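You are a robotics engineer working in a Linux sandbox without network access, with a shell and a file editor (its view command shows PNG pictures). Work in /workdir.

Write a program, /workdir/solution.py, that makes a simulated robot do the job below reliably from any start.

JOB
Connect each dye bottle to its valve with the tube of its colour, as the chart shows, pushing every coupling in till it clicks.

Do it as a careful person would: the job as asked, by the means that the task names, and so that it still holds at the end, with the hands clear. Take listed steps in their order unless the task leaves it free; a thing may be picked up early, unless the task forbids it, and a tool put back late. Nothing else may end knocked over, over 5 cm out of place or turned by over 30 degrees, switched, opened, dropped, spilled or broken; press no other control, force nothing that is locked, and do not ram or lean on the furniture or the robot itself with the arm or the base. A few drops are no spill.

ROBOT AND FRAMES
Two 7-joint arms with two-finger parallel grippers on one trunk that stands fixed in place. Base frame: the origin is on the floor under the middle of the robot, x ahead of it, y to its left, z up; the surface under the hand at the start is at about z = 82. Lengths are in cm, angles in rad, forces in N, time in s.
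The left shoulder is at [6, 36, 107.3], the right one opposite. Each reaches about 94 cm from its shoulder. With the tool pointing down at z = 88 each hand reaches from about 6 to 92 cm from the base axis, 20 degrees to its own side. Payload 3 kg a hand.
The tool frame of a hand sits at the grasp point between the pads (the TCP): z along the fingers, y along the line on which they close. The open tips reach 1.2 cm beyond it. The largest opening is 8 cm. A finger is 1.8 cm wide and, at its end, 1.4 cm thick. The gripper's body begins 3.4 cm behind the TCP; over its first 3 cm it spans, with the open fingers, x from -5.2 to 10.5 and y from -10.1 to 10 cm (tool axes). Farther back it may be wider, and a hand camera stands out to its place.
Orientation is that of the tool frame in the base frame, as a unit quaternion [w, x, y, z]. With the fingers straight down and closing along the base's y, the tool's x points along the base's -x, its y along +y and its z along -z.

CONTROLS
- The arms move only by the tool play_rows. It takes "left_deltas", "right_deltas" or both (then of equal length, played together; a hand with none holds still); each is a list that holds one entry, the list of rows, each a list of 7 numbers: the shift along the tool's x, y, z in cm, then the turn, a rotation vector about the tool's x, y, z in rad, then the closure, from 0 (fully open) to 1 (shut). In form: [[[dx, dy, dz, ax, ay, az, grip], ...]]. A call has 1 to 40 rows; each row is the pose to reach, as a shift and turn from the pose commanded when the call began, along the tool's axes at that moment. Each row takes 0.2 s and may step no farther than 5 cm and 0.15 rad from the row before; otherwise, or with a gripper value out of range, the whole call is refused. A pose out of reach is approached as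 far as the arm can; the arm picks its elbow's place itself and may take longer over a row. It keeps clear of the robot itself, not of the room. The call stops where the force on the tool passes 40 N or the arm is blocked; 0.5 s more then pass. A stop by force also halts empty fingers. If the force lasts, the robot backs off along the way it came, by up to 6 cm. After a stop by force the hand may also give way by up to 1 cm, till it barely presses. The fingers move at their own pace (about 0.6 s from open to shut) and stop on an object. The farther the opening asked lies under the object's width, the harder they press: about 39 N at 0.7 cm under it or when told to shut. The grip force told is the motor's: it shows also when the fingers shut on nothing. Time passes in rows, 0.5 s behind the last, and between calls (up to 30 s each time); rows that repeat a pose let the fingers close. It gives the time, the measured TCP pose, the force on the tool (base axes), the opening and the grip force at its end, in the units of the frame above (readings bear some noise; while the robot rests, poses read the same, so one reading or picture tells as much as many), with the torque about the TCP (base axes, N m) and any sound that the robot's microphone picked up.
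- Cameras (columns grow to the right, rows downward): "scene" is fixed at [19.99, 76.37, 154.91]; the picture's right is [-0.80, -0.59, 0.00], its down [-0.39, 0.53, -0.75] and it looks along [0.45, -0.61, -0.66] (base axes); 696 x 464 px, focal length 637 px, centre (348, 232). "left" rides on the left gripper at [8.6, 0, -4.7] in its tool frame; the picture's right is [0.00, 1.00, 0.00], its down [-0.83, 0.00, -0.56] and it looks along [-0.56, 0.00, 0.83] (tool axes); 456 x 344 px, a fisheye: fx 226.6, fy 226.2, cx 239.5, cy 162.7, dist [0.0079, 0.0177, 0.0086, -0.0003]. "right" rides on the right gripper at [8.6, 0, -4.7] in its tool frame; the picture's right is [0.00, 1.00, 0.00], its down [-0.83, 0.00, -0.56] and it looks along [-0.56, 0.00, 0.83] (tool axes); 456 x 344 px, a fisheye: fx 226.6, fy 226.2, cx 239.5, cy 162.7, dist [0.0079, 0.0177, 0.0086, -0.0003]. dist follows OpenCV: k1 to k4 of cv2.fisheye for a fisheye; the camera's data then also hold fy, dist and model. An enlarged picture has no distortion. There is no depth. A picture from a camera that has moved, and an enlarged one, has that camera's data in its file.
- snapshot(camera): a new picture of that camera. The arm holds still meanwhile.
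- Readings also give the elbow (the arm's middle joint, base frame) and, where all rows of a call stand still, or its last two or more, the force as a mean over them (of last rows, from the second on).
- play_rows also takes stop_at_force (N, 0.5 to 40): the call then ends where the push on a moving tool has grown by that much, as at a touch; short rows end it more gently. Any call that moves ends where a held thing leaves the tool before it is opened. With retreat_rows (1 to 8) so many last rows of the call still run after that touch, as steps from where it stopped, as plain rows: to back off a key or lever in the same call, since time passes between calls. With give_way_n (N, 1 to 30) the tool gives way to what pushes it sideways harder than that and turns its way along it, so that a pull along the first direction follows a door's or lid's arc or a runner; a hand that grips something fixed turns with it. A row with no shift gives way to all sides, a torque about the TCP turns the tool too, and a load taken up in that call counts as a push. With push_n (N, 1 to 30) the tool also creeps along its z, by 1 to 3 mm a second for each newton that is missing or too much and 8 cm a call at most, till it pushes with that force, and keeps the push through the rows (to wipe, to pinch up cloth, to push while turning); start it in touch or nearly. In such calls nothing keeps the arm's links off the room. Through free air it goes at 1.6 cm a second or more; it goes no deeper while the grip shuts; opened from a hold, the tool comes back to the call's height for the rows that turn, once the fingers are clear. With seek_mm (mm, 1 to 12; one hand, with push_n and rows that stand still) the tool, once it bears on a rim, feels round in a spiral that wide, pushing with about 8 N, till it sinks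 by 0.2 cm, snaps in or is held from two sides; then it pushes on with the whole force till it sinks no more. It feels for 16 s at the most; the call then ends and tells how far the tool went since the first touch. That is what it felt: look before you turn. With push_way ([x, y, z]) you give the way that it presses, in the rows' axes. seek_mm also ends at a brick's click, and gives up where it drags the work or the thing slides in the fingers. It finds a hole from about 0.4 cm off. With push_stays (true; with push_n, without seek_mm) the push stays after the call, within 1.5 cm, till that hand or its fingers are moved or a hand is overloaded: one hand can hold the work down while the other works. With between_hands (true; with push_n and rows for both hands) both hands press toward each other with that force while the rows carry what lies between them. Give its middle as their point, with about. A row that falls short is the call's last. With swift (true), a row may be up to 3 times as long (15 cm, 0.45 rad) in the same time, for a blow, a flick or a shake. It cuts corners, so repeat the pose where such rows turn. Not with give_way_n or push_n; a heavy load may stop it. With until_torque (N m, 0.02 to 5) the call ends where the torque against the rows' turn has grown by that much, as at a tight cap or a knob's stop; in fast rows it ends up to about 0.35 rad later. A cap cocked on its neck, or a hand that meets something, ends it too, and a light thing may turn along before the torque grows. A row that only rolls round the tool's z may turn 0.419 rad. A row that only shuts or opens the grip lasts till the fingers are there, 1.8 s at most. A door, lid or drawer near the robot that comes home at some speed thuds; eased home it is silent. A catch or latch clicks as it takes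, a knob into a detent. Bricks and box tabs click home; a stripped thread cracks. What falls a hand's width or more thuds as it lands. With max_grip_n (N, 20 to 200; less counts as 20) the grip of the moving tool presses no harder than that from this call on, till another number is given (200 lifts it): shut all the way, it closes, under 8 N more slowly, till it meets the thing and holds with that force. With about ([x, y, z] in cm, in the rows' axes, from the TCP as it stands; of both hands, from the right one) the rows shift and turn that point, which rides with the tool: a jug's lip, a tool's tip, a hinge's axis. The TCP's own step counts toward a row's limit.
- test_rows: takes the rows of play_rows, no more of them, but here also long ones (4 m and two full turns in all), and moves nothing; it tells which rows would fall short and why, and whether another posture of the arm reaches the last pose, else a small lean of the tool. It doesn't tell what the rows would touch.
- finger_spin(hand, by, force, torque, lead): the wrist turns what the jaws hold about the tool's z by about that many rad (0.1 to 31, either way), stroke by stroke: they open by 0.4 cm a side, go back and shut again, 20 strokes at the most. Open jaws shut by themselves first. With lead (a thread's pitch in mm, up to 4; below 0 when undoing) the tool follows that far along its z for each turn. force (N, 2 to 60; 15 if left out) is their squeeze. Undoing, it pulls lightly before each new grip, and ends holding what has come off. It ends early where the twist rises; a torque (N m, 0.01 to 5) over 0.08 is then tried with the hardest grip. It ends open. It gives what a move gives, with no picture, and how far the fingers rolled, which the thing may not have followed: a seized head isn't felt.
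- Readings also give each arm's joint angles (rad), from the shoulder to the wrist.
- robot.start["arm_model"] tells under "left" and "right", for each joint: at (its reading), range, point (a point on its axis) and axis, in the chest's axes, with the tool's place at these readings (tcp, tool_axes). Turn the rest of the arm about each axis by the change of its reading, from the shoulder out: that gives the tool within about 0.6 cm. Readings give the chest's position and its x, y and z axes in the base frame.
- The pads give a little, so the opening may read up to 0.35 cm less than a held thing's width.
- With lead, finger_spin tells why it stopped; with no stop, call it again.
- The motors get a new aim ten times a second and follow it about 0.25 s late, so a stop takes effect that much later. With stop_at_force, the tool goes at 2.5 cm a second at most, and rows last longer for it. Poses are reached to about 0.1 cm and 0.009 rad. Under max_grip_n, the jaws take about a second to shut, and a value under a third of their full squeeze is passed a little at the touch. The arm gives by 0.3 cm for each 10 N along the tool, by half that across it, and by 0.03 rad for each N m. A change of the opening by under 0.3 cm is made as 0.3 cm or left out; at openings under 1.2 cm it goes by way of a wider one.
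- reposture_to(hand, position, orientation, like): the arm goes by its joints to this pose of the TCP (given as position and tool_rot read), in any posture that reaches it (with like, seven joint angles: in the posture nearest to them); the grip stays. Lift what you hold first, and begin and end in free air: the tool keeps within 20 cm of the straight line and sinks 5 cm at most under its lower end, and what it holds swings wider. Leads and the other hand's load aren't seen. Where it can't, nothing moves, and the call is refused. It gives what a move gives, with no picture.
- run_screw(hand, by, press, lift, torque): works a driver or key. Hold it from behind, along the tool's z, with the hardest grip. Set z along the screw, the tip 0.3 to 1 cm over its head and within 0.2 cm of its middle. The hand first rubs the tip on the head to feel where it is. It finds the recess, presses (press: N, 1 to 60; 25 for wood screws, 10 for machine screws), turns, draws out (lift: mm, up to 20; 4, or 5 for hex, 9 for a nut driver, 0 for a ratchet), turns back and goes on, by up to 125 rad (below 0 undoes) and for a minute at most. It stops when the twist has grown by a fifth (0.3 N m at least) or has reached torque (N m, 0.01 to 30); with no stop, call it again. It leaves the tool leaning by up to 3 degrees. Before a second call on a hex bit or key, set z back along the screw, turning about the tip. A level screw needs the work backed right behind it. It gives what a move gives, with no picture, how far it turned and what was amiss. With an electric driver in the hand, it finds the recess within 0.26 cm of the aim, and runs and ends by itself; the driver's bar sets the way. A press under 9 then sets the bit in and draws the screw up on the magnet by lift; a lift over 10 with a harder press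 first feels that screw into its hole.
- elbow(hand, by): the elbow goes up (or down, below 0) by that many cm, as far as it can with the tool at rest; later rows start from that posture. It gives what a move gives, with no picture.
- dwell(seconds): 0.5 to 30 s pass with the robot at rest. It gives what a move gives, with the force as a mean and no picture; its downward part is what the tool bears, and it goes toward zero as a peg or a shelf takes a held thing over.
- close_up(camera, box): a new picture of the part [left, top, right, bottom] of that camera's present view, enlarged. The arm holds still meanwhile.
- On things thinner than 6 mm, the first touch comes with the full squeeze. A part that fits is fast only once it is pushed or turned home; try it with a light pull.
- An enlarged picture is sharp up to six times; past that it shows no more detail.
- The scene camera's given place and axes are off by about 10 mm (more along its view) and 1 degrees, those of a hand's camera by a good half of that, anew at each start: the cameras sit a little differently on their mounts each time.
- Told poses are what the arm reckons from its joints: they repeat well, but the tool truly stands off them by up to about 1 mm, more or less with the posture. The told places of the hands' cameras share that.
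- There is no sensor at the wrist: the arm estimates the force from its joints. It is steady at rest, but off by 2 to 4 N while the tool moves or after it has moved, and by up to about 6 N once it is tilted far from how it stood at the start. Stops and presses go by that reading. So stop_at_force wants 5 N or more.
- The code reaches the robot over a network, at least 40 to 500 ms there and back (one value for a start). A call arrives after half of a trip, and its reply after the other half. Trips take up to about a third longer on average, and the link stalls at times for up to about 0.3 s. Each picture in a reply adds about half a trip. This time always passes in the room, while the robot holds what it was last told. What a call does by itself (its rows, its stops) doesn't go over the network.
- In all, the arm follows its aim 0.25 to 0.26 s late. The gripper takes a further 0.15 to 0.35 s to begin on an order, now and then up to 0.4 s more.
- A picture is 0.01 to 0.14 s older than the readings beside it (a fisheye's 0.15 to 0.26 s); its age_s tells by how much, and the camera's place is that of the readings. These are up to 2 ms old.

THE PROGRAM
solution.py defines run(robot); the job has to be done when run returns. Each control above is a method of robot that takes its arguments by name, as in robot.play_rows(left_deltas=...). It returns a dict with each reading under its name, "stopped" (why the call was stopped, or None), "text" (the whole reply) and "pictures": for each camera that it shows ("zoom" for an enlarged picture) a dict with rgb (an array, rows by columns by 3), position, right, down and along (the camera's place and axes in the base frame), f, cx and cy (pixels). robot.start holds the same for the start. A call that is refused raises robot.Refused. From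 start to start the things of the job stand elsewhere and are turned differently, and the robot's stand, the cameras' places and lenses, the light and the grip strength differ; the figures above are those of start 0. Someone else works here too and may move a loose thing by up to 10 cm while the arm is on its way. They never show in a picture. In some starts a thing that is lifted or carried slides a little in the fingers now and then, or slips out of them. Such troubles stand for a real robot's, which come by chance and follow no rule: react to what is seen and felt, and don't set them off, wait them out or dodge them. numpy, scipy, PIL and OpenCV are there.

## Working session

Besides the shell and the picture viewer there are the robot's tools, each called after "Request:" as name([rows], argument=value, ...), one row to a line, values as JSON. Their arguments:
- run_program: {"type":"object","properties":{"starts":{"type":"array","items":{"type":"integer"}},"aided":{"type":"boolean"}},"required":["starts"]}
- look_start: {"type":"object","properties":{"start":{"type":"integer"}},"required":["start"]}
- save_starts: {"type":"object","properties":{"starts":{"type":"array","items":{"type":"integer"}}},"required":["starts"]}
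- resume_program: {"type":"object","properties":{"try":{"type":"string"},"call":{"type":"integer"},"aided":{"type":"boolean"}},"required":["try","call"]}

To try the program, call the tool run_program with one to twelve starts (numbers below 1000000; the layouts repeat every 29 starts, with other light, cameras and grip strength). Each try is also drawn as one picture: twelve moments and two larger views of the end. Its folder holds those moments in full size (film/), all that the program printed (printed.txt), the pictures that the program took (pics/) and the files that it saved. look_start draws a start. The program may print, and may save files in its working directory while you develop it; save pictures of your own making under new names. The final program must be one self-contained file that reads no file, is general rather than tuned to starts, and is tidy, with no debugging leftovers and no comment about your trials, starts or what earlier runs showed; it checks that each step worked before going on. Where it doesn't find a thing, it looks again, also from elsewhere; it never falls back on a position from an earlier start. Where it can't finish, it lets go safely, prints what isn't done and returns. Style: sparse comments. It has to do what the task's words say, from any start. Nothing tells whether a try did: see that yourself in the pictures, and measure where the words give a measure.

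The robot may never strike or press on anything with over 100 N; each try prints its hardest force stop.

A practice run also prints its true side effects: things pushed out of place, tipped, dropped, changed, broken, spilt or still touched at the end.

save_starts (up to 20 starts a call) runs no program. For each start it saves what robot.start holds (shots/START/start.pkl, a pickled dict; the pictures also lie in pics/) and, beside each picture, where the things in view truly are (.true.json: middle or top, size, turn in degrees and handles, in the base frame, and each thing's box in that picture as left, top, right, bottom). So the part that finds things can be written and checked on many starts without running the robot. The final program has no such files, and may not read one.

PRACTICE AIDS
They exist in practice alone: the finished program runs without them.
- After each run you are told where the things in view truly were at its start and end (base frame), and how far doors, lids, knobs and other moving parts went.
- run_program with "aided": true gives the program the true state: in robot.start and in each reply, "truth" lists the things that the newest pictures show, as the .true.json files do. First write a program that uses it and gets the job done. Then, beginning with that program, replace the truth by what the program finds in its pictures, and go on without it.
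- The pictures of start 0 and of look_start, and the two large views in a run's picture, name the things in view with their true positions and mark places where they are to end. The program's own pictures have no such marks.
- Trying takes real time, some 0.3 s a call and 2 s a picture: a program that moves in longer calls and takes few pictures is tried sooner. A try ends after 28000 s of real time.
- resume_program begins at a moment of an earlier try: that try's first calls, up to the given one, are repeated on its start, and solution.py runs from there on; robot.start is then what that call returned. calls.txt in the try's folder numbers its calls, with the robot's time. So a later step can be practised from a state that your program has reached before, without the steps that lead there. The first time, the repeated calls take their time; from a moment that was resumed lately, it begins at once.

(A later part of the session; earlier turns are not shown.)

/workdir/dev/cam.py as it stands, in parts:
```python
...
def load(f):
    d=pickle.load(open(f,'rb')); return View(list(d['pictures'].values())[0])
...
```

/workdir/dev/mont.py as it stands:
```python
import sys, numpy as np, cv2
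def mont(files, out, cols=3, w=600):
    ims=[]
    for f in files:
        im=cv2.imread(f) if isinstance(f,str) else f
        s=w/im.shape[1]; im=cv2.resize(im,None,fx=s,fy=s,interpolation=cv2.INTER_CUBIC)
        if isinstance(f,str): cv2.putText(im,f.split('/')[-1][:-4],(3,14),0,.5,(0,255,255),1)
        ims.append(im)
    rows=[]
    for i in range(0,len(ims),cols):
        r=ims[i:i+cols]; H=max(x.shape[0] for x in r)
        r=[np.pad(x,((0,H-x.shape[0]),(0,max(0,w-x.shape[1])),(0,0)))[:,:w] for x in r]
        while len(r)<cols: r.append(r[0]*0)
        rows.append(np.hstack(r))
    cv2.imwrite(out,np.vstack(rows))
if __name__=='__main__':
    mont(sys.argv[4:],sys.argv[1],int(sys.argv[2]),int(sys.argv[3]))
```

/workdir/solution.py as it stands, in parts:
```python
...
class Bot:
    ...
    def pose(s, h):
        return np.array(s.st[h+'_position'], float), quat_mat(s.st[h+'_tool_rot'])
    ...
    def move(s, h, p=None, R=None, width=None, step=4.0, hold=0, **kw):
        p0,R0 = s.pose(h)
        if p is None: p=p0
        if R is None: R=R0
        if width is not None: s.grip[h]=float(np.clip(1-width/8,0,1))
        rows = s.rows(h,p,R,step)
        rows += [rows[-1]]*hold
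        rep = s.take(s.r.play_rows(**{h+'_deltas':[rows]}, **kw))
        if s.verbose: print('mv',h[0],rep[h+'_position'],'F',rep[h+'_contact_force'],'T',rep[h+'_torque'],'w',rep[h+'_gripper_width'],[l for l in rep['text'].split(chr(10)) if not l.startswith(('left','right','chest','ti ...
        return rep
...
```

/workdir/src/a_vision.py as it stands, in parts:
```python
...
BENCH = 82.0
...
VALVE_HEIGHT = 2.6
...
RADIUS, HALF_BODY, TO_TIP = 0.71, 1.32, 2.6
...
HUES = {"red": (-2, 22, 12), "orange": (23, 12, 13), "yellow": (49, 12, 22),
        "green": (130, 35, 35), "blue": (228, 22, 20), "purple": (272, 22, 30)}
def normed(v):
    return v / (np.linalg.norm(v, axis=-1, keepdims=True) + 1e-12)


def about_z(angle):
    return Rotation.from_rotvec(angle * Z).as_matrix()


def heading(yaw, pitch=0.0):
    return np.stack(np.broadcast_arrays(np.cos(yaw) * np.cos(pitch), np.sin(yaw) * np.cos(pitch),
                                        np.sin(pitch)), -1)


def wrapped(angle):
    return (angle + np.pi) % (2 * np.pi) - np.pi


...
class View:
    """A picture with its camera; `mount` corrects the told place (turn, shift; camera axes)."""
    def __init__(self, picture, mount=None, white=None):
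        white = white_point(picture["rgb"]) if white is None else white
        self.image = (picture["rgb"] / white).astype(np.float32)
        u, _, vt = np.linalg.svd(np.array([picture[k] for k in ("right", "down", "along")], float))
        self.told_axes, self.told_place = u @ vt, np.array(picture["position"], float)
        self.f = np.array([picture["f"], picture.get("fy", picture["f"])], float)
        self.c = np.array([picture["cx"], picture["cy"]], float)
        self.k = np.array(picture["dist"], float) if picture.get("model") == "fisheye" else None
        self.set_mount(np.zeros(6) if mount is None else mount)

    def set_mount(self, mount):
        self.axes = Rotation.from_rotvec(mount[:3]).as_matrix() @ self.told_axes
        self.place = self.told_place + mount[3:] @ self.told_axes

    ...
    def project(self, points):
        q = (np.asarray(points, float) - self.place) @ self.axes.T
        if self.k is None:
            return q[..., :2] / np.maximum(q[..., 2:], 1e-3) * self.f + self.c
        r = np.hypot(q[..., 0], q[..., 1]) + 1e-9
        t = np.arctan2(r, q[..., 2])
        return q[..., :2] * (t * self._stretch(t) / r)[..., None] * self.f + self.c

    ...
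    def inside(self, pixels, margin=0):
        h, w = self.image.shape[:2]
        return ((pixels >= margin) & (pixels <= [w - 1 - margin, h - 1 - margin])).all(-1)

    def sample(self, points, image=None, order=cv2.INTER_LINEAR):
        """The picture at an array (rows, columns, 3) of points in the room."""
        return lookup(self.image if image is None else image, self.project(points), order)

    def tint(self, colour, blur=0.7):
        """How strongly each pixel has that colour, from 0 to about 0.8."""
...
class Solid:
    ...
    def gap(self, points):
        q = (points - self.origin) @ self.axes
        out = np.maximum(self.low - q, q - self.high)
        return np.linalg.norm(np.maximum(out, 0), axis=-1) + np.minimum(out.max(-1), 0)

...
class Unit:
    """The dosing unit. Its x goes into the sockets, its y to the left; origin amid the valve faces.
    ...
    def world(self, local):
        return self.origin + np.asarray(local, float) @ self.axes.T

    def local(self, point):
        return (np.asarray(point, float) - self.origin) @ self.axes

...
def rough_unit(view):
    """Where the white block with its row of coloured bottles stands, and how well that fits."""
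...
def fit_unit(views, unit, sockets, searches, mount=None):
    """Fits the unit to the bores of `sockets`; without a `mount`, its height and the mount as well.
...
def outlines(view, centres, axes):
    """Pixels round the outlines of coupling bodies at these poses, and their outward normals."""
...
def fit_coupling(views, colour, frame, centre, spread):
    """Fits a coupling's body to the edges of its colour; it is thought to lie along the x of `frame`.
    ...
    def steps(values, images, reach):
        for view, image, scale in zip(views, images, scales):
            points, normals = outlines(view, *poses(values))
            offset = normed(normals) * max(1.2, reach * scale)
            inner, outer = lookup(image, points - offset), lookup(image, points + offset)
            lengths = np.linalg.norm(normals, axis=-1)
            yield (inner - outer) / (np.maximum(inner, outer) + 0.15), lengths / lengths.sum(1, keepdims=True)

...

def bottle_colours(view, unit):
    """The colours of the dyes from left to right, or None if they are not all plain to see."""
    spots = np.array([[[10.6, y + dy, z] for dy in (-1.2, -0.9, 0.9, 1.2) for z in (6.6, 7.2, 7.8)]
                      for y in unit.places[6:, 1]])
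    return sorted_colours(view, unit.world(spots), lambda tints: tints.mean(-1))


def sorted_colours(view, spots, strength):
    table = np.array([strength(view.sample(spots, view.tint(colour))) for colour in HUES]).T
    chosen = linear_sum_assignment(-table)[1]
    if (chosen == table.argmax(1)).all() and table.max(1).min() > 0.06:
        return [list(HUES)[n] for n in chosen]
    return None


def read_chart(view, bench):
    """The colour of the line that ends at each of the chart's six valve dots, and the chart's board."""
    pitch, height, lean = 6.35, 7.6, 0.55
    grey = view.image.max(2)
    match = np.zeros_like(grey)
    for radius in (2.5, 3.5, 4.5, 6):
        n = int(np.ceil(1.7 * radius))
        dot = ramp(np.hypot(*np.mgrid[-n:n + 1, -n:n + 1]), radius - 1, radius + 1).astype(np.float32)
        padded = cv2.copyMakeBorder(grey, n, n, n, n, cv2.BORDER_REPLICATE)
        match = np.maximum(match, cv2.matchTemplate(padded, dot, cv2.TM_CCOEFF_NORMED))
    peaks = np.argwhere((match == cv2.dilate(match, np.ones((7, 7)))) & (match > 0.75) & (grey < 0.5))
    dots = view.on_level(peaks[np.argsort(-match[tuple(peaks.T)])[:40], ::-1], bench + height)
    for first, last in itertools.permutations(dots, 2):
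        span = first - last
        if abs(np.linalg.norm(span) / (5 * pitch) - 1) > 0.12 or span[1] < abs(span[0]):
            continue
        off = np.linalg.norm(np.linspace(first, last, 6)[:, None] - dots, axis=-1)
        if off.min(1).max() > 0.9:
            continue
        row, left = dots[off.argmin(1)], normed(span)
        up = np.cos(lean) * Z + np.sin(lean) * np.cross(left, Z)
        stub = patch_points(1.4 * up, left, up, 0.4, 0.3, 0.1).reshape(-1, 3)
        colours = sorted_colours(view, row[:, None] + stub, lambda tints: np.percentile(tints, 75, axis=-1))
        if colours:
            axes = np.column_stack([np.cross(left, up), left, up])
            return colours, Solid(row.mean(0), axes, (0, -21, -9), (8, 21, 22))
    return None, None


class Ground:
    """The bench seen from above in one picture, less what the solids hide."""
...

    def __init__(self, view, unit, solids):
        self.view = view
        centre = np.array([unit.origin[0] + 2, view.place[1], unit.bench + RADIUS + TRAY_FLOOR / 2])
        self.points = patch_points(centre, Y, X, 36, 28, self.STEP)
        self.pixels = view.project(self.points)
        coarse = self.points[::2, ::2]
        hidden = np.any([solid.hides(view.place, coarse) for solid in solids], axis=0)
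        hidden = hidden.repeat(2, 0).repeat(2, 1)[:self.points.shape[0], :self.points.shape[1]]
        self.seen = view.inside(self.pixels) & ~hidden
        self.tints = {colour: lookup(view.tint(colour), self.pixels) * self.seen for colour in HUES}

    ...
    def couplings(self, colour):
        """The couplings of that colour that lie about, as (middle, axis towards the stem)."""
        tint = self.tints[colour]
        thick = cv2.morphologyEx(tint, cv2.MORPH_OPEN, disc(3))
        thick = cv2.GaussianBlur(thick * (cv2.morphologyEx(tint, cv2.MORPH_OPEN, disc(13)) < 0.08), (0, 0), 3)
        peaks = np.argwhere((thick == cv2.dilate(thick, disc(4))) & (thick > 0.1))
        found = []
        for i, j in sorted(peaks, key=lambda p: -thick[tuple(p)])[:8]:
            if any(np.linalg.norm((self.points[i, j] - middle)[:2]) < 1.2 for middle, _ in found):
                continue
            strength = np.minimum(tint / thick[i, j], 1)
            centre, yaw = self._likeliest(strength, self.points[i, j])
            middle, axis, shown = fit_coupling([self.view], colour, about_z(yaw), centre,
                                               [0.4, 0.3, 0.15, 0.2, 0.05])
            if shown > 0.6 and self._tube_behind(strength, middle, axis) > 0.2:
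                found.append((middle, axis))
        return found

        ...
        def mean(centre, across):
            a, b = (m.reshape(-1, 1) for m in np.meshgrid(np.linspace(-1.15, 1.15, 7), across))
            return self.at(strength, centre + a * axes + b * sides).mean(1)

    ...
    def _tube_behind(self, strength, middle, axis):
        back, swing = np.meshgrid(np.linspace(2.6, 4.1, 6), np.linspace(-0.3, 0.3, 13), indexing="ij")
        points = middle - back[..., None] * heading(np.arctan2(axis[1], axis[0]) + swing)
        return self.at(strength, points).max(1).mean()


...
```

View /workdir/pics/m.png

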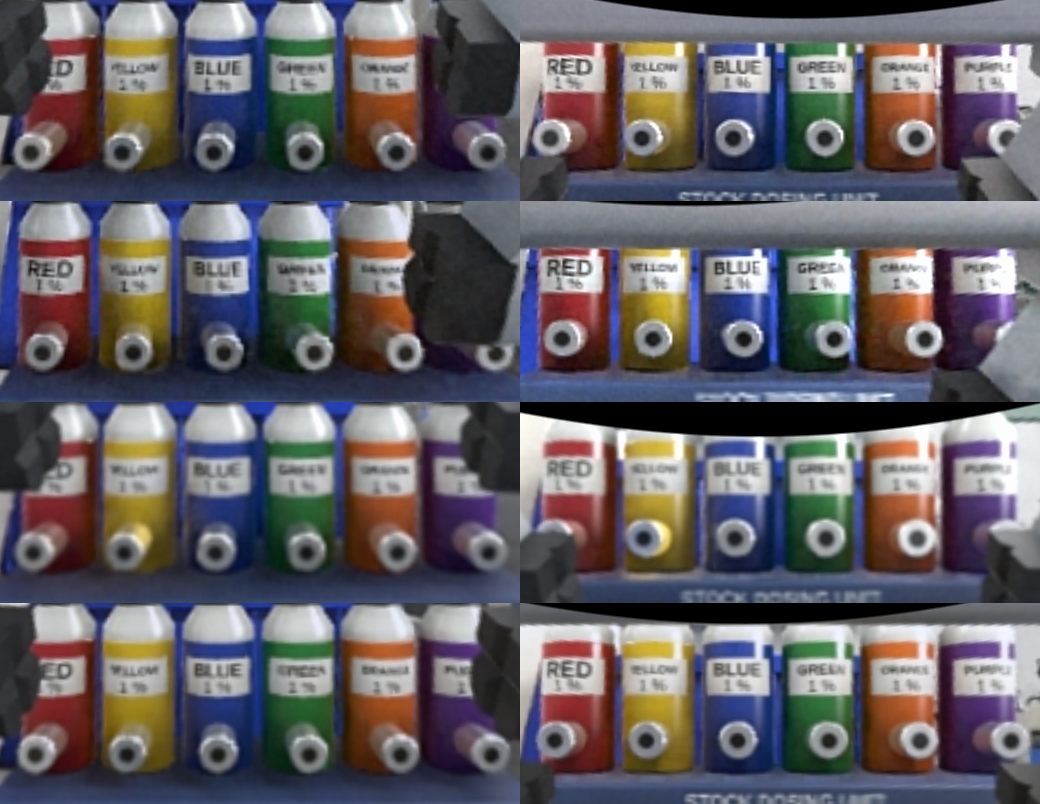

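```bash
cd /workdir; python - <<'EOF'
s=open('src/a_vision.py').read()
s=s.replace('''def bottle_colours(view, unit):''','''def bottle_colours(views, unit):''')
s=s.replace("return sorted_colours(view, unit.world(spots), lambda tints: tints.mean(-1))","return sorted_colours(views, unit.world(spots), 50)")
s=s.replace('''def sorted_colours(view, spots, strength):
    table = np.array([strength(view.sample(spots, view.tint(colour))) for colour in HUES]).T
''','''def sorted_colours(views, spots, percentile):
    """Gives each of six sets of spots a colour of its own, or None."""
    table = np.mean([[np.percentile(view.sample(spots, view.tint(colour)), percentile, axis=-1)
                      for colour in HUES] for view in views], axis=0).T
''')
s=s.replace("sorted_colours(view, row[:, None] + stub, lambda tints: np.percentile(tints, 75, axis=-1))","sorted_colours([view], row[:, None] + stub, 75)")
s=s.replace("(np.maximum(inner, outer) + 0.15)","(np.maximum(inner, outer) + 0.1)")
s=s.replace("self.seen = view.inside(self.pixels) & ~hidden","self.seen = view.inside(self.pixels) & ~hidden & (self.points[..., 0] > edge)")
s=s.replace("def __init__(self, view, unit, solids):","def __init__(self, view, unit, solids, edge):")
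s=s.replace("(thick > 0.1))","(thick > 0.06))")
s=s.replace("if shown > 0.6 and self._tube_behind(strength, middle, axis) > 0.2:","if shown > 0.55 and self._tube_behind(strength, middle, axis) > 0.12:")
open('src/a_vision.py','w').write(s)
EOF
cat > src/b_robot.py <<'EOF'


DOWN = np.diag([-1.0, 1.0, -1.0])
LEAN = 0.35


class Trouble(Exception):
    """A step went wrong in a way that looking again may mend."""


def attitude(angles):
    """The tool's axes for (yaw, lean, roll): it faces along the yaw, its fingers forward by the lean."""
    yaw, lean, roll = angles
    return Rotation.from_euler("ZXY", [yaw, roll, -lean]).as_matrix() @ DOWN


def angles_of(axes, near_yaw):
    yaw, roll, lean = Rotation.from_matrix(axes @ DOWN).as_euler("ZXY") * [1, 1, -1]
    return np.array([near_yaw + wrapped(yaw - near_yaw), lean, roll])


def hand_points(opening):
    """Points on the gripper that could meet something first, in the tool's frame."""
    body = itertools.product((-2.2, 0, 2.2), np.linspace(-10.2, 10.2, 15), (-3.4, -7, -10.3))
    block = itertools.product((-5.3,), (-2.5, 0, 2.5), (-4.5, -8.3))
    camera = itertools.product((7.4, 11.1), (-2.1, 0, 2.1), (-5.0, -8.5))
    fingers = [(x, side * (opening / 2 + thick), z) for x in (-0.9, 0.9) for side in (-1, 1)
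               for thick, z in ((0, 1.2), (1.4, 1.2), (1.5, -0.8), (2.4, -2.4))]
    return np.array([*body, *block, *camera, *fingers])


def tip_depth(lean):
    """How far the fingers' lowest corner lies under the TCP."""
    return 1.2 * np.cos(lean) + 0.9 * abs(np.sin(lean))


class Link:
    """The robot, its latest readings and the sounds heard so far."""

    def __init__(self, robot):
        self.robot, self.readings, self.sounds = robot, dict(robot.start), []

    def call(self, control, **arguments):
        try:
            reply = getattr(self.robot, control)(**arguments)
        except self.robot.Refused as refusal:
            raise Trouble(f"{control} was refused: {refusal}")
        self.readings.update(reply)
        if reply.get("heard"):
            self.sounds.append(str(reply["heard"]))
        return reply


class Hand:
    def __init__(self, link, name):
        self.link, self.name, self.side = link, name, 1 if name == "left" else -1
        self.closure, self.yaw = 0.0, 0.0
        self.mount, self.white, self.bench = np.zeros(6), None, BENCH
        self.shoulder = np.array([6, 36 * self.side, 107.3])
        self.first = View(link.readings["pictures"][name]), self.position, self.axes

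    @property
    def position(self):
        return np.array(self.link.readings[self.name + "_position"], float)

    @property
    def axes(self):
        w, x, y, z = self.link.readings[self.name + "_tool_rot"]
        return Rotation.from_quat([x, y, z, w]).as_matrix()

    @property
    def angles(self):
        return angles_of(self.axes, self.yaw)

    @property
    def opening(self):
        return float(self.link.readings[self.name + "_gripper_width"])

    def reaches(self, position, angles):
        """Whether arm and wrist have room to spare at that pose."""
        along = attitude(angles)[:, 2]
        wrist = position - 20.7 * along - self.shoulder
        stretch = np.hypot(wrist @ along, np.linalg.norm(np.cross(wrist, along)) - 8.8)
        twist = self.side * (angles[0] - np.arctan2(wrist[1], wrist[0]))
        return 20 < stretch < 70.5 and -3.3 < twist < 1.75

    def play(self, rows, **options):
        rows = [[*map(float, row), self.closure] for row in rows]
        return self.link.call("play_rows", **{self.name + "_deltas": [rows]}, **options)["stopped"]

    def move(self, position, angles=None, step=4.0, settle=0, opening=None, **options):
        """Goes straight towards a pose; gives the reason if that was stopped."""
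        angles = self.angles if angles is None else np.array(angles, float)
        if opening is not None:
            self.closure = float(np.clip(1 - opening / 8, 0, 1))
        for _ in range(5):
            start, start_angles, axes = self.position, self.angles, self.axes
            count = int(max(np.linalg.norm(position - start) / step, np.abs(angles - start_angles).sum() / 0.14)) + 1
            shares = np.arange(1, min(count, 40 - settle) + 1) / count
            shares = shares[shares * np.abs(angles - start_angles).sum() < 2.6]
            rows = [[*(share * (position - start) @ axes), *Rotation.from_matrix(
                axes.T @ attitude(start_angles + share * (angles - start_angles))).as_rotvec()] for share in shares]
            stopped = self.play(rows + rows[-1:] * settle, **options)
            self.yaw = start_angles[0] + shares[-1] * (angles[0] - start_angles[0])
            if stopped or len(shares) == count:
                return stopped
        return "too far"

    def go(self, position, angles=None, **options):
        """As move, for free air: not getting there is trouble."""
        for _ in range(2):
            stopped = self.move(position, angles, **options)
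            if stopped:
                raise Trouble(f"the {self.name} hand was stopped: {stopped}")
            if np.linalg.norm(self.position - position) < 0.6:
                return
        raise Trouble(f"the {self.name} hand can't reach {np.round(position, 1)}")

    def grip(self, opening, lift=0.0):
        self.closure = float(np.clip(1 - opening / 8, 0, 1))
        self.play([[*(lift * Z @ self.axes), 0, 0, 0]] * 4)

    def press(self, way, force, rows, **options):
        return self.play([[0] * 6] * rows, push_n=force, push_way=[*map(float, way @ self.axes)], **options)

    def look(self):
        picture = self.link.call("snapshot", camera=self.name)["pictures"][self.name]
        return View(picture, self.mount, self.white)

    def look_at(self, point, half_width):
        """An enlarged picture that shows that many cm to each side of a point."""
        view, position, axes = self.first
        view.set_mount(self.mount)
        as_at_first = position + axes @ ((point - self.position) @ self.axes)
        half = np.clip(half_width * view.f[0] / np.linalg.norm(as_at_first - view.place), 40, 150)
        size = np.array(view.image.shape[1::-1])
        middle = np.clip(view.project(as_at_first), half, size - half)
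        box = [int(round(edge)) for edge in (*(middle - half), *(middle + half))]
        return View(self.link.call("close_up", camera=self.name, box=box)["pictures"]["zoom"],
                    self.mount, self.white)
EOF
cat > src/c_job.py <<'EOF'


SAFE = 20.0
CARRY = 12.0
OPENING = 3.2
FRONT_EDGE = 18.0


class Job:
    def __init__(self, robot):
        self.link = Link(robot)
        self.left, self.right = self.hands = Hand(self.link, "left"), Hand(self.link, "right")
        self.unit = self.board = self.edge = None
        self.wanted, self.plugged = [], set()

    def other(self, hand):
        return self.right if hand is self.left else self.left

    def solids(self):
        return self.unit.solids(self.plugged) + ([self.board] if self.board else [])

    def unit_for(self, hand):
        """The unit at the height at which that hand's camera sees it."""
        return Unit([*self.unit.origin[:2], hand.bench + VALVE_HEIGHT], self.unit.yaw)

    def spot(self, x, y, height):
        """A point given along the unit's x and y, at a height over the bench."""
        return self.unit.world([x, y, height - VALVE_HEIGHT])

    def room(self, position, angles, opening=OPENING):
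        points = position + hand_points(opening) @ attitude(angles).T
        return min(solid.gap(points).min() for solid in self.solids())

    # Getting about

    def travel(self, hand, position, angles, height=SAFE, **options):
        """Goes there by way of a height at which the hand passes over all that is in between."""
        start, start_angles, angles = hand.position, hand.angles, np.array(angles, float)
        for level in np.arange(BENCH + height, BENCH + SAFE + 4, 2):
            a, b = start + max(0, level - start[2]) * Z, position + max(0, level - position[2]) * Z
            if all(self.room(a + s * (b - a), start_angles + s * (angles - start_angles), hand.opening) > 1
                   for s in np.linspace(0, 1, 15)):
                break
        step = options.get("step", 4.0)
        if a[2] > start[2] + 0.5:
            hand.go(a, step=step)
        if b[2] > position[2] + 0.5:
            hand.go(b, angles, step=step)
        hand.go(position, angles, **options)

    def rest(self, hand):
        home = np.array([34, 46 * hand.side, BENCH + 26])
        if np.linalg.norm(hand.position - home) > 1:
            self.travel(hand, home, (0, LEAN, 0), height=15)

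    # Learning the scene

    def find_unit(self, hand, views=()):
        stands = iter([(42, 0, 32), (48, -12 * hand.side, 36), (48, 12 * hand.side, 36), (36, 0, 40)])
        views = list(views)
        while True:
            if not views:
                stand = next(stands, None)
                if stand is None:
                    raise Trouble("the dosing unit is nowhere to be seen")
                hand.go(np.array(stand) + BENCH * Z, (0, 0.2, 0), settle=2)
                views.append(hand.look())
            unit, score = rough_unit(views.pop())
            if score > 0.72:
                self.unit = unit
                return

    def calibrate(self, hand):
        """Finds the camera's true mount and the unit's place from several views of the sockets."""
        views = []
        for x, y, height, yaw, lean in ((-8, 0, 20, 0, 0.75), (-2, 0, 20, 0, 0), (-7, 6, 14, -0.6, LEAN),
                                        (-6, 0, 9, 0, LEAN), (-7, -6, 14, 0.6, LEAN), (-7, 0, 15, 0, LEAN)):
            self.travel(hand, self.spot(x, y, height), (self.unit.yaw + yaw, lean, 0), height=0, settle=2)
            views.append(hand.look())
        unit, mount, seen = fit_unit(views, self.unit, range(12), (1.5, 0.9, 0.5, 0.4))
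        colours = bottle_colours(views, unit)
        if len(seen) < 50 or len(set(seen)) < 12 or not colours:
            raise Trouble("the sockets are not where the unit seemed to be")
        self.unit, hand.mount, hand.bench = unit, mount, unit.bench
        hand.white = np.median([view.white for view in views], axis=0)
        return colours

    def study_chart(self):
        for side, x, y, height in ((1, -4, 33, 24), (1, -10, 28, 28), (1, -2, 42, 22), (1, -14, 38, 30),
                                   (-1, -6, 33, 26), (-1, -14, 28, 30)):
            hand = self.left if side > 0 else self.right
            self.travel(hand, self.spot(x, side * y, height), (self.unit.yaw, 0.45, 0), settle=2, opening=8)
            colours, board = read_chart(hand.look(), hand.bench)
            if colours:
                self.board = board
                return colours
        raise Trouble("the chart can't be read")

    def learn_scene(self):
        self.rest(self.left)
        self.find_unit(self.right, [self.right.first[0]])
        self.calibrate(self.right)
        self.rest(self.right)
        bottles = self.calibrate(self.left)
        self.wanted = self.study_chart() + bottles
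        self.edge = self.unit.origin[0] - FRONT_EDGE

    def survey(self, hand, point):
        """A picture of the bench round a point, from above."""
        self.rest(self.other(hand))
        x, y, _ = self.unit.local(point)
        stand, angles = self.spot(np.clip(x, -6, 10), y, SAFE), (self.unit.yaw, 0.0, 0)
        while not hand.reaches(stand, angles):
            stand = stand + normed((hand.shoulder - stand) * [1, 1, 0])
        self.travel(hand, stand, angles, settle=2, opening=8)
        return Ground(hand.look(), self.unit_for(hand), self.solids(), self.edge)

    # Handling a coupling

    def plan_grip(self, hand, middle, axis, leans):
        """The cheapest way to take a lying coupling, as (cost, position, angles, opening), or None."""
        plans = []
        for lean, skew in itertools.product(leans, np.radians([0, 12, -12, 24, -24, 36, -36, 48, -48, 60, -60])):
            yaw = wrapped(np.arctan2(axis[1], axis[0]) + skew + 0.8 * hand.side) - 0.8 * hand.side
            angles, opening = np.array([yaw, lean, 0]), OPENING + 1.6 * abs(np.sin(skew))
            rise = tip_depth(lean) - RADIUS
            position = middle - (0.1 + rise * np.tan(lean)) * heading(yaw) + rise * Z
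            if hand.reaches(position, angles) and hand.reaches(position + 7 * Z, angles):
                room = self.room(position, angles, opening)
                if room > 0.35:
                    cost = 2 * skew ** 2 + max(0, 1.2 - room) * 0.5 + 0.1 * leans.index(lean)
                    plans.append((cost, position, angles, opening))
        return min(plans, key=lambda plan: plan[0], default=None)

    def take(self, hand, colour, middle, axis, ground, leans=(LEAN,)):
        plan = self.plan_grip(hand, middle, axis, leans)
        if plan is None:
            raise Trouble(f"no room to take the {colour} coupling")
        _, position, angles, opening = plan
        self.travel(hand, position + 7 * Z, angles, height=CARRY, settle=2, opening=5)
        views = [ground.view, hand.look_at(middle, 4.0)]
        frame = about_z(np.arctan2(axis[1], axis[0]))
        middle, axis, shown = fit_coupling(views, colour, frame, middle, [0.4, 0.3, 0.3, 0.12, 0.08])
        note("near", colour, middle, axis, shown)
        plan = self.plan_grip(hand, middle, axis, leans)
        if shown < 0.5 or plan is None:
            raise Trouble(f"the {colour} coupling is not as it seemed")
        _, position, angles, opening = plan
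        note("plan", position, angles, opening, self.room(position, angles, opening))
        hand.go(position + 2.2 * Z, angles, step=2, settle=1, opening=opening)
        stopped = hand.move(position + 0.7 * Z, angles, step=0.5, stop_at_force=8)
        stopped = stopped or hand.move(position - 0.5 * Z, angles, step=0.15, stop_at_force=7)
        note("touch", stopped, hand.position - position)
        if hand.position[2] > position[2] + 0.6:
            raise Trouble(f"the fingers don't get down to the {colour} coupling")
        hand.grip(0, lift=0.1)
        note("width", hand.opening)
        if not 1.05 < hand.opening < 1.55:
            raise Trouble(f"the {colour} coupling is not in the fingers")

    def lay(self, hand, x, y, yaw=0.0, floor=0.0):
        lean = hand.angles[1]
        position = self.spot(x, y, floor + tip_depth(lean) + 0.25)
        self.travel(hand, position + 1.5 * Z, (self.unit.yaw + yaw, lean, 0), height=CARRY, step=2.5)
        hand.move(position, step=0.4, stop_at_force=7)
        hand.grip(OPENING)
        hand.go(hand.position + 8 * Z)

    def gauge(self, hand, colour):
        """The tip and the axis of the held coupling, in the tool's frame."""
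        yaw, lean, _ = hand.angles
        rise = tip_depth(lean) - RADIUS + 0.1
        middle = hand.position + (0.1 + rise * np.tan(lean)) * heading(yaw) - rise * Z
        view = hand.look_at(middle, 2.2)
        middle, axis, shown = fit_coupling([view], colour, about_z(yaw), middle, [0.5, 0.06, 0.25, 0.04, 0.12])
        note("gauge", colour, middle, axis, shown, (middle - hand.position) @ about_z(yaw))
        if shown < 0.55:
            raise Trouble(f"the {colour} coupling sits badly in the fingers")
        return (middle + TO_TIP * axis - hand.position) @ hand.axes, axis @ hand.axes

    def steady_unit(self, holder, socket):
        """Presses the unit onto the bench, as near to the socket as the working hand leaves room for."""
        y = np.clip(self.unit.places[socket, 1] + 14.4 * holder.side, -12.1, 12.1)
        touch = self.unit.world([2.4, y, 4.67])
        angles = (self.unit.yaw - holder.side * np.pi / 2, 0.5, 0.45 * holder.side)
        self.travel(holder, touch + [-2, 3 * holder.side, 9], angles, height=15, opening=0)
        holder.go(touch + Z, angles, step=2.5)
        holder.press(-Z, 20, 10, push_stays=True)
        note("hold", holder.position - touch, self.link.readings[holder.name + "_contact_force"])

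    def track_unit(self, hand):
        free = [s for s in range(12) if s not in self.plugged]
        unit, _, seen = fit_unit([hand.look()], self.unit_for(hand), free, (1.3, 0.4), hand.mount)
        note("track", unit.origin - self.unit.origin, np.degrees(unit.yaw), seen)
        if seen:
            self.unit = unit

    def plug(self, hand, colour, socket):
        holder, (x, y, z) = self.other(hand), self.unit.places[socket]
        angles = (self.unit.yaw, hand.angles[1], 0)
        self.travel(hand, self.unit.world([x - 6.5, y, z + 7]), angles, height=CARRY, step=2.5, settle=2)
        self.steady_unit(holder, socket)
        self.track_unit(hand)
        hand.go(self.unit.world([-7, y, 3.9]) if socket < 6 else self.unit.world([-1, y, 6.6]), angles, step=2.5, settle=2)
        tip, axis = self.gauge(hand, colour)
        unit = self.unit_for(hand)
        way = unit.axes[:, 0]
        axes = Rotation.align_vectors([way], [attitude(angles) @ axis])[0].as_matrix() @ attitude(angles)
        angles = angles_of(axes, unit.yaw)
        mouth = unit.sockets[socket] - axes @ tip
        hand.go(mouth - 1.8 * way, angles, step=1.5)
        hand.go(mouth - 0.45 * way, angles, step=0.5, settle=2)
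        note("aim", unit.local(hand.position + hand.axes @ tip) - unit.places[socket], colour, hand.position)
        heard = len(self.link.sounds)
        hand.press(way, 22, 3, seek_mm=4)
        snapped = any("snap" in sound for sound in self.link.sounds[heard:])
        note("push", snapped, unit.local(hand.position + hand.axes @ tip) - unit.places[socket], colour, hand.position)
        if snapped:
            self.plugged.add(socket)
            hand.grip(2.5)
            hand.go(hand.position + [-1, 0, 8], step=2)
        else:
            hand.move(hand.position - 3 * way, step=0.5)
        holder.go(holder.position + [-2, 3 * holder.side, 9])
        self.rest(holder)
        return snapped
EOF
sed -i 's/        white = white_point(picture\["rgb"\]) if white is None else white/        self.white = white_point(picture["rgb"]) if white is None else white/; s|(picture\["rgb"\] / white)|(picture["rgb"] / self.white)|' src/a_vision.py
cat > src/dbg.py <<'EOF'


import pickle
np.set_printoptions(suppress=True, precision=2, linewidth=200)
LOG = open("log.txt", "w", buffering=1)
LINK = []
def note(tag, *things):
    out = [np.round(t, 2).tolist() if isinstance(t, (np.ndarray, float, np.floating)) else t for t in things]
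    link = LINK[0]
    colours = [t for t in things if isinstance(t, str) and t in HUES]
    points = [t for t in things if isinstance(t, np.ndarray) and t.shape == (3,) and t[2] > 70]
    truth = [t for t in link.readings.get("truth", []) if colours and t["name"] == colours[0] + " coupling"]
    if truth and points:
        truth = [min(truth, key=lambda t: np.linalg.norm(t["centre"] - points[0]))]
    extra = [(t["centre"], t.get("yaw", -90) + 90, 90 - t.get("tilt", 90)) for t in truth]
    print(f"#{link.count} p{link.pics} t{link.readings['time']:.0f} {tag}", *out, *(["TRUE", *extra] if extra else []), file=LOG)
_call = Link.call
Link.count = Link.pics = 0
def call(self, control, **arguments):
    LINK[:] = [self]
    reply = _call(self, control, **arguments)
    self.count += 1
    if reply.get("pictures"):
        self.pics += 1
        pickle.dump({**self.readings}, open(f"p{self.pics:03d}.pkl", "wb"))
    extra = [l for l in reply["text"].split("\n") if l and not l.startswith(("left", "right", "chest", "time", "truth", "taken"))]
    if control == "play_rows" and extra:
        note("   reply", [k for k in arguments if k.endswith("deltas")][0][0], *extra)
    return reply
Link.call = call
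EOF
cat > src/x1.py <<'EOF'


def run(robot):
    j = Job(robot); L, R = j.hands
    j.learn_scene(); note("scene", j.wanted, j.unit.origin, L.mount, R.mount, L.bench, R.bench)
    pickle.dump((j.unit, j.board, L.mount, R.mount, L.white, R.white), open("scene.pkl", "wb")) if False else None
    def fetch(hand, colour, where, key, leans=(LEAN,)):
        g = j.survey(hand, j.spot(*where, 0)); ends = g.couplings(colour)
        for m, a in ends: note("seen", colour, m, a, j.unit.local(m))
        m, a = min(ends, key=lambda e: key(j.unit.local(e[0])))
        j.take(hand, colour, m, a, g, leans)
    try:
        fetch(L, "blue", (3, 33), lambda p: p[1]); j.lay(L, -5.5, -2)
        fetch(R, "blue", (-5, 0), lambda p: p[1]); j.plug(R, "blue", 4)
        fetch(R, "purple", (8, -22), lambda p: -p[1], (LEAN, 0.1)); j.plug(R, "purple", 3)
        fetch(L, "yellow", (3, 20), lambda p: p[1], (LEAN, 0.1)); j.plug(L, "yellow", 0)
        fetch(L, "blue", (-5, 10), lambda p: p[1]); j.plug(L, "blue", 8)
        fetch(R, "purple", (0, -20), lambda p: -p[1]); j.plug(R, "purple", 11)
    except Trouble as t:
        note("TROUBLE", str(t))
    j.survey(R, j.spot(-5, 0, 0))
EOF
cat src/a_vision.py src/b_robot.py src/c_job.py src/dbg.py src/x1.py > solution.py; python -c "
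import solution" ; rm -f log.txt
```

```text
(no output)
```

Request:
run_program(starts=[0], aided=true)

```text
start 0: the program crashed; ended at 0 s after 0 calls; force stops 0; side effects: none; picture: runs/017_start0/film.png
truly, at the start (base frame, cm): red tube middle [65.5, -28.7, 82.8]; red coupling middle [75.4, -32.5, 83.2], turned -122.0 degrees; red coupling middle [73.4, -35.9, 83.2], turned -122.0 degrees; yellow tube middle [53.1, 21.4, 82.8]; yellow coupling middle [63.6, 23.5, 83.2], turned -90.0 degrees; yellow coupling middle [63.6, 19.5, 83.2], turned -90.0 degrees; blue tube middle [53.1, 37.5, 82.8]; blue coupling middle [63.6, 39.5, 83.2], turned -90.0 degrees; blue coupling middle [63.6, 35.5, 83.2], turned -90.0 degrees; green tube middle [61.3, -35.5, 82.8]; green coupling middle [71.3, -39.3, 83.2], turned -122.0 degrees; green coupling middle [69.2, -42.7, 83.2], turned -122.0 degrees; orange tube middle [53.1, 29.4, 82.8]; orange coupling middle [63.6, 31.5, 83.2], turned -90.0 degrees; orange coupling middle [63.6, 27.5, 83.2], turned -90.0 degrees; purple tube middle [69.6, -21.9, 82.8]
truly, at the end (base frame, cm): red tube middle [65.5, -28.7, 82.8]; red coupling middle [75.4, -32.5, 83.2], turned -122.0 degrees; red coupling middle [73.4, -35.9, 83.2], turned -122.0 degrees; yellow tube middle [53.1, 21.4, 82.8]; yellow coupling middle [63.6, 23.5, 83.2], turned -90.0 degrees; yellow coupling middle [63.6, 19.5, 83.2], turned -90.0 degrees; blue tube middle [53.1, 37.5, 82.8]; blue coupling middle [63.6, 39.5, 83.2], turned -90.0 degrees; blue coupling middle [63.6, 35.5, 83.2], turned -90.0 degrees; green tube middle [61.3, -35.5, 82.8]; green coupling middle [71.3, -39.3, 83.2], turned -122.0 degrees; green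 coupling middle [69.2, -42.7, 83.2], turned -122.0 degrees; orange tube middle [53.1, 29.4, 82.8]; orange coupling middle [63.6, 31.5, 83.2], turned -90.0 degrees; orange coupling middle [63.6, 27.5, 83.2], turned -90.0 degrees; purple tube middle [69.6, -21.9, 82.8]
Traceback (most recent call last):
  File "solution.py", line 833, in run
    j.learn_scene(); note("scene", j.wanted, j.unit.origin, L.mount, R.mount, L.bench, R.bench)
    ~~~~~~~~~~~~~^^
  File "solution.py", line 672, in learn_scene
    self.rest(self.left)
    ~~~~~~~~~^^^^^^^^^^^
  File "solution.py", line 626, in rest
    self.travel(hand, home, (0, LEAN, 0), height=15)
    ~~~~~~~~~~~^^^^^^^^^^^^^^^^^^^^^^^^^^^^^^^^^^^^^
  File "solution.py", line 613, in travel
    if all(self.room(a + s * (b - a), start_angles + s * (angles - start_angles), hand.opening) > 1
       ~~~^^^^^^^^^^^^^^^^^^^^^^^^^^^^^^^^^^^^^^^^^^^^^^^^^^^^^^^^^^^^^^^^^^^^^^^^^^^^^^^^^^^^^^^^^
  File "solution.py", line 613, in <genexpr>
    if all(self.room(a + s * (b - a), start_angles + s * (angles - start_angles), hand.opening) > 1
           ~~~~~~~~~^^^^^^^^^^^^^^^^^^^^^^^^^^^^^^^^^^^^^^^^^^^^^^^^^^^^^^^^^^^^^^^^^^^^^^^^^^^
  File "solution.py", line 604, in room
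    return min(solid.gap(points).min() for solid in self.solids())
                                                    ~~~~~~~~~~~^^
  File "solution.py", line 592, in solids
    return self.unit.solids(self.plugged) + ([self.board] if self.board else [])
           ^^^^^^^^^^^^^^^^
AttributeError: 'NoneType' object has no attribute 'solids'
```

```bash
cd /workdir; python - <<'EOF'
s=open('src/c_job.py').read()
s=s.replace("return self.unit.solids(self.plugged) + ([self.board] if self.board else [])","return (self.unit.solids(self.plugged) if self.unit else []) + ([self.board] if self.board else [])")
s=s.replace("return min(solid.gap(points).min() for solid in self.solids())","return min((solid.gap(points).min() for solid in self.solids()), default=np.inf)")
open('src/c_job.py','w').write(s)
EOF
cat > mk.sh <<'EOF'
#!/bin/sh
cd /workdir; cat src/a_vision.py src/b_robot.py src/c_job.py src/dbg.py $1 > solution.py; python -m py_compile solution.py; rm -rf __pycache__; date
EOF
chmod +x mk.sh; ./mk.sh src/x1.py
```

```text
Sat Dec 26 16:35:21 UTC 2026
```

Request:
run_program(starts=[0], aided=true)

```text
start 0: the program ran to its end; ended at 128 s after 84 calls; force stops 0; side effects: none; picture: runs/018_start0/film.png
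truly, at the start (base frame, cm): red tube middle [65.5, -28.7, 82.8]; red coupling middle [75.4, -32.5, 83.2], turned -122.0 degrees; red coupling middle [73.4, -35.9, 83.2], turned -122.0 degrees; yellow tube middle [53.1, 21.4, 82.8]; yellow coupling middle [63.6, 23.5, 83.2], turned -90.0 degrees; yellow coupling middle [63.6, 19.5, 83.2], turned -90.0 degrees; blue tube middle [53.1, 37.5, 82.8]; blue coupling middle [63.6, 39.5, 83.2], turned -90.0 degrees; blue coupling middle [63.6, 35.5, 83.2], turned -90.0 degrees; green tube middle [61.3, -35.5, 82.8]; green coupling middle [71.3, -39.3, 83.2], turned -122.0 degrees; green coupling middle [69.2, -42.7, 83.2], turned -122.0 degrees; orange tube middle [53.1, 29.4, 82.8]; orange coupling middle [63.6, 31.5, 83.2], turned -90.0 degrees; orange coupling middle [63.6, 27.5, 83.2], turned -90.0 degrees; purple tube middle [69.6, -21.9, 82.8]
truly, at the end (base frame, cm): red tube middle [65.5, -28.7, 82.8]; red coupling middle [75.4, -32.5, 83.2], turned -122.0 degrees; red coupling middle [73.4, -35.9, 83.2], turned -122.0 degrees; yellow tube middle [53.0, 20.3, 82.8]; yellow coupling middle [63.3, 23.0, 83.2], turned -83.0 degrees; yellow coupling middle [63.6, 19.5, 83.2], turned -87.0 degrees; blue tube middle [50.2, 7.9, 83.1]; blue coupling middle [55.3, 24.3, 83.6], turned -26.0 degrees; blue coupling middle [58.4, -4.4, 84.6], turned -90.0 degrees; green tube middle [61.3, -35.5, 82.8]; green coupling middle [71.3, -39.3, 83.2], turned -122.0 degrees; green coupling middle [69.2, -42.7, 83.2], turned -122.0 degrees; orange tube middle [52.0, 24.2, 82.8]; orange coupling middle [62.3, 25.8, 83.2], turned -80.0 degrees; orange coupling middle [62.4, 24.4, 83.2], turned -81.0 degrees; purple tube middle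 [69.6, -21.9, 82.8]
```

```bash
cd /workdir; cat runs/018_start0/log.txt
```

```text
#29 p13 t39 scene ['yellow', 'green', 'red', 'purple', 'blue', 'orange', 'red', 'yellow', 'blue', 'green', 'orange', 'purple'] [59.19, 2.01, 84.65] [-0.0, 0.0, -0.01, -0.55, 0.06, -0.56] [0.0, -0.0, -0.0, -0.09, 0.31, -0.25] 82.05 82.01
#31 p14 t41 seen blue [63.4, 39.54, 83.05] [1.0, 0.0, 0.01] [4.27, 37.52, -1.6] TRUE ([63.6, 39.5, 83.2], 0.0, 0)
#31 p14 t41 seen blue [63.43, 35.52, 83.03] [1.0, 0.0, 0.01] [4.3, 33.51, -1.62] TRUE ([63.6, 35.5, 83.2], 0.0, 0)
#34 p15 t44 near blue [63.28, 35.52, 83.33] [1.0, 0.0, 0.01] 0.85 TRUE ([63.6, 35.5, 83.2], 0.0, 0)
#34 p15 t44 plan [62.92, 35.52, 84.05] [0.0, 0.35, 0.0] 3.2 3.25
#37 p15 t50    reply l stopped in row 8 (left hand): the force on the tool changed by as much as was asked; the commanded pose now lies on the row's line, as far along as the tool got
#37 p15 t50 touch stopped in row 8 (left hand): the force on the tool changed by as much as was asked; the commanded pose now lies on the row's line, as far along as the tool got [-0.04, 0.04, -0.1]
#38 p15 t52 width 1.29
#48 p16 t71 seen blue [54.61, -0.04, 83.1] [0.73, -0.68, 0.01] [-4.59, -2.04, -1.55] TRUE ([54.8, -0.2, 82.7], -43.0, 0)
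#48 p16 t71 seen blue [58.49, 28.52, 82.91] [0.5, 0.83, -0.24] [-0.66, 26.51, -1.74] TRUE ([58.0, 27.8, 83.3], 55.0, 3)
#51 p17 t74 near blue [54.66, 0.05, 82.85] [0.73, -0.68, -0.0] 0.9 TRUE ([54.8, -0.2, 82.7], -43.0, 0)
#51 p17 t74 plan [54.31, 0.17, 83.58] [-0.33, 0.35, 0.0] 3.85 1.32
#54 p17 t80    reply r stopped in row 8 (right hand): the force on the tool changed by as much as was asked; the commanded pose now lies on the row's line, as far along as the tool got
#54 p17 t80 touch stopped in row 8 (right hand): the force on the tool changed by as much as was asked; the commanded pose now lies on the row's line, as far along as the tool got [0.04, 0.02, -0.11]
#55 p17 t82 width 1.32
#61 p17 t93 hold [-0.02, 0.12, -0.02] [-0.8, -0.1, 20.8]
#62 p18 t93 track [0.16, 0.03, -0.05] 0.07 [0, 1, 2, 3, 4, 5, 6, 7, 8, 10]
#64 p19 t95 gauge blue [52.58, -4.24, 87.78] [1.0, 0.01, -0.06] 0.87 [0.2, 0.09, -0.72] TRUE ([52.9, -4.3, 87.7], 0.0, 2)
#66 p19 t98 aim [-0.46, -0.04, -0.0] blue [56.07, -4.4, 85.33] TRUE ([56.7, -4.4, 84.5], 0.0, -1)
#67 p19 t103    reply r the right tool went since the first touch: [1.22, -0.02, 0.02] heard: snap stopped in row 3 (right hand): it sank and bears again, or is held from two sides; the commanded pose is now the measured one
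#67 p19 t103 push True [1.26, -0.03, -0.04] blue [57.82, -4.37, 85.39] TRUE ([58.4, -4.4, 84.6], 0.0, 0)
#75 p20 t115 seen purple [78.0, -29.16, 82.84] [0.85, -0.49, -0.17] [18.6, -31.22, -1.77]
#75 p20 t115 seen purple [80.18, -25.72, 82.83] [0.87, -0.45, -0.22] [20.79, -27.78, -1.78]
#78 p21 t118 near purple [80.05, -25.7, 83.13] [0.83, -0.48, -0.27] 0.83
#78 p21 t118 plan [79.74, -25.51, 83.85] [-0.52, 0.35, 0.0] 3.2 5.46
#81 p21 t123    reply r stopped in row 4 (right hand): the force on the tool changed by as much as was asked; the commanded pose now lies on the row's line, as far along as the tool got
#81 p21 t123 touch stopped in row 4 (right hand): the force on the tool changed by as much as was asked; the commanded pose now lies on the row's line, as far along as the tool got [-0.04, 0.02, 0.68]
#81 p21 t123 TROUBLE the fingers don't get down to the purple coupling
```

```bash
cd /workdir; cat > dev/v.py <<'EOF'
import sys,pickle,numpy as np,cv2
sys.path.insert(0,'/workdir/dev')
from mont import mont
import glob
if __name__=='__main__':
    run=glob.glob('/workdir/runs/'+sys.argv[1]+'*')[0] if '_' not in sys.argv[1] else '/workdir/runs/'+sys.argv[1]
    ims=[]
    for n in sys.argv[3:]:
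        d=pickle.load(open(f'{run}/p{int(n):03d}.pkl','rb')); k,p=list(d['pictures'].items())[0]
        im=np.ascontiguousarray(p['rgb'][:,:,::-1] if k=='scene' else p['rgb'][::-1,::-1,::-1]); cv2.putText(im,n,(3,18),0,.6,(0,255,255),2); ims.append(im)
    mont(ims,'/workdir/pics/m.png',int(sys.argv[2]),456)
EOF
python dev/v.py 018 3 14 15 16 18 20 21
```

```text
(no output)
```

View /workdir/pics/m.png

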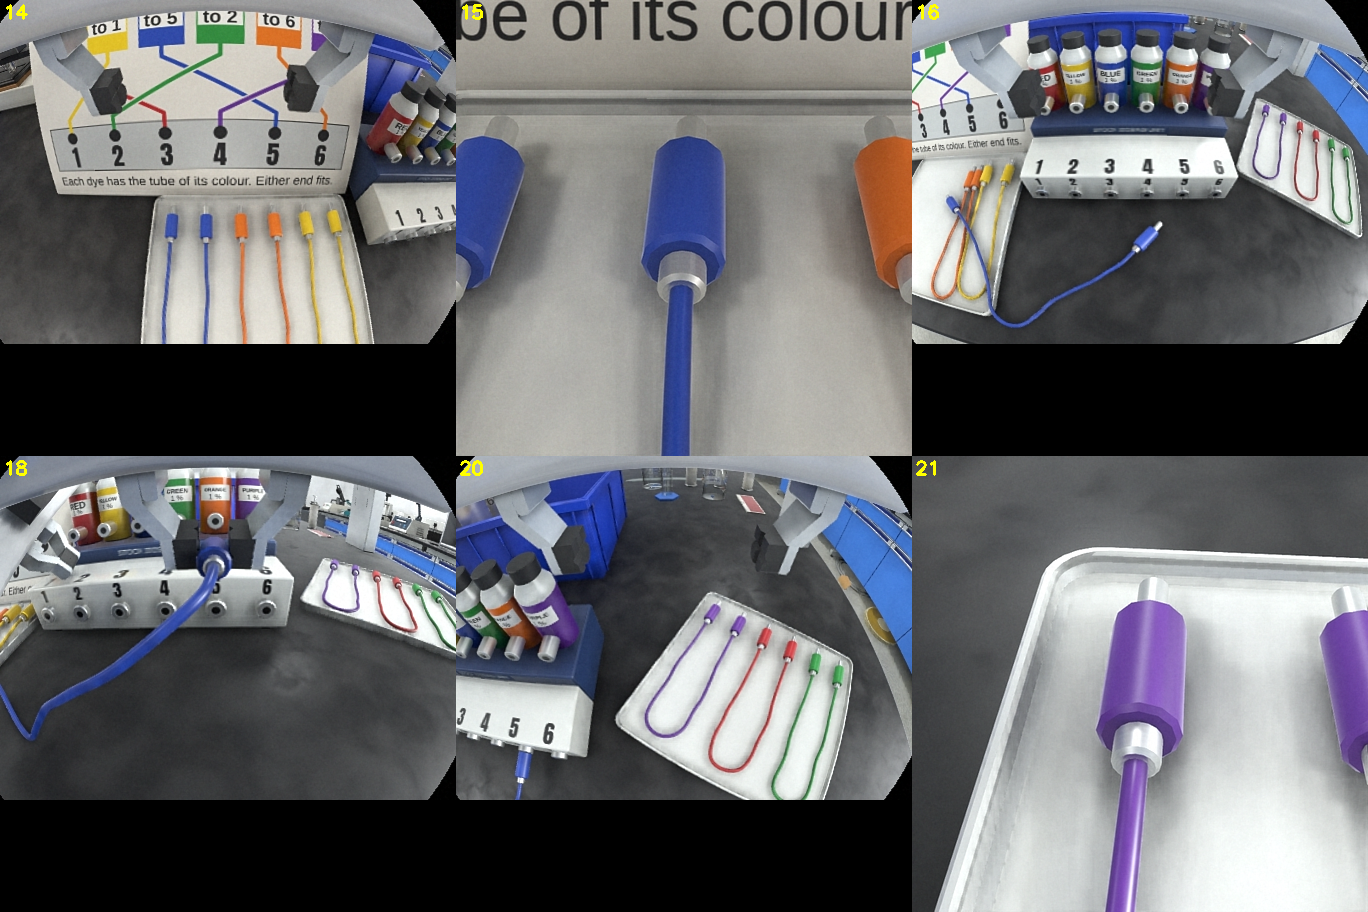

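```bash
cd /workdir; cat > /tmp/t7.py <<'EOF'
import sys,pickle,time,glob
sys.path.insert(0,'/workdir/src'); sys.path.insert(0,'/workdir/dev')
from a_vision import *
from mont import mont
np.set_printoptions(suppress=True,linewidth=200,precision=2)
M=pickle.load(open('/tmp/M.pkl','rb')); u,m=M[0,'right']
def V(n): return View(list(pickle.load(open(f'runs/018_start0/p{n:03d}.pkl','rb'))['pictures'].values())[0],m,np.array([225,229,228.]))
vs=[V(20),V(21)]; ims=[]
for views in (vs,vs[1:]):
    c,a,s=fit_coupling(views,'purple',about_z(-.5),np.array([80.18,-25.72,82.83]),[0.4,0.3,0.3,0.12,0.08]); print(c,a,s)
    for v in vs:
        t=v.tint('purple'); im=np.repeat((np.clip(t*2,0,1)*255).astype(np.uint8)[...,None],3,2)
        pts,_=outlines(v,c[None],a[None]); pts=pts[0]
        if v.k is not None:
            o=np.round(pts.mean(0)).astype(int)-28; im=cv2.resize(im[o[1]:o[1]+57,o[0]:o[0]+57],None,fx=8,fy=8,interpolation=0); pts=(pts-o+.5)*8
        for q in pts: cv2.circle(im,tuple(np.round(q).astype(int).tolist()),1,(0,0,255),-1)
        ims.append(np.ascontiguousarray(im[::-1,::-1]))
mont(ims,'pics/m.png',4,380)
EOF
python /tmp/t7.py
```

```text
[ 79.96 -25.6   83.09] [ 0.85 -0.5  -0.17] 0.7566627087520416
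[ 80.28 -25.78  83.01] [ 0.82 -0.47 -0.33] 0.8442768414411445
```

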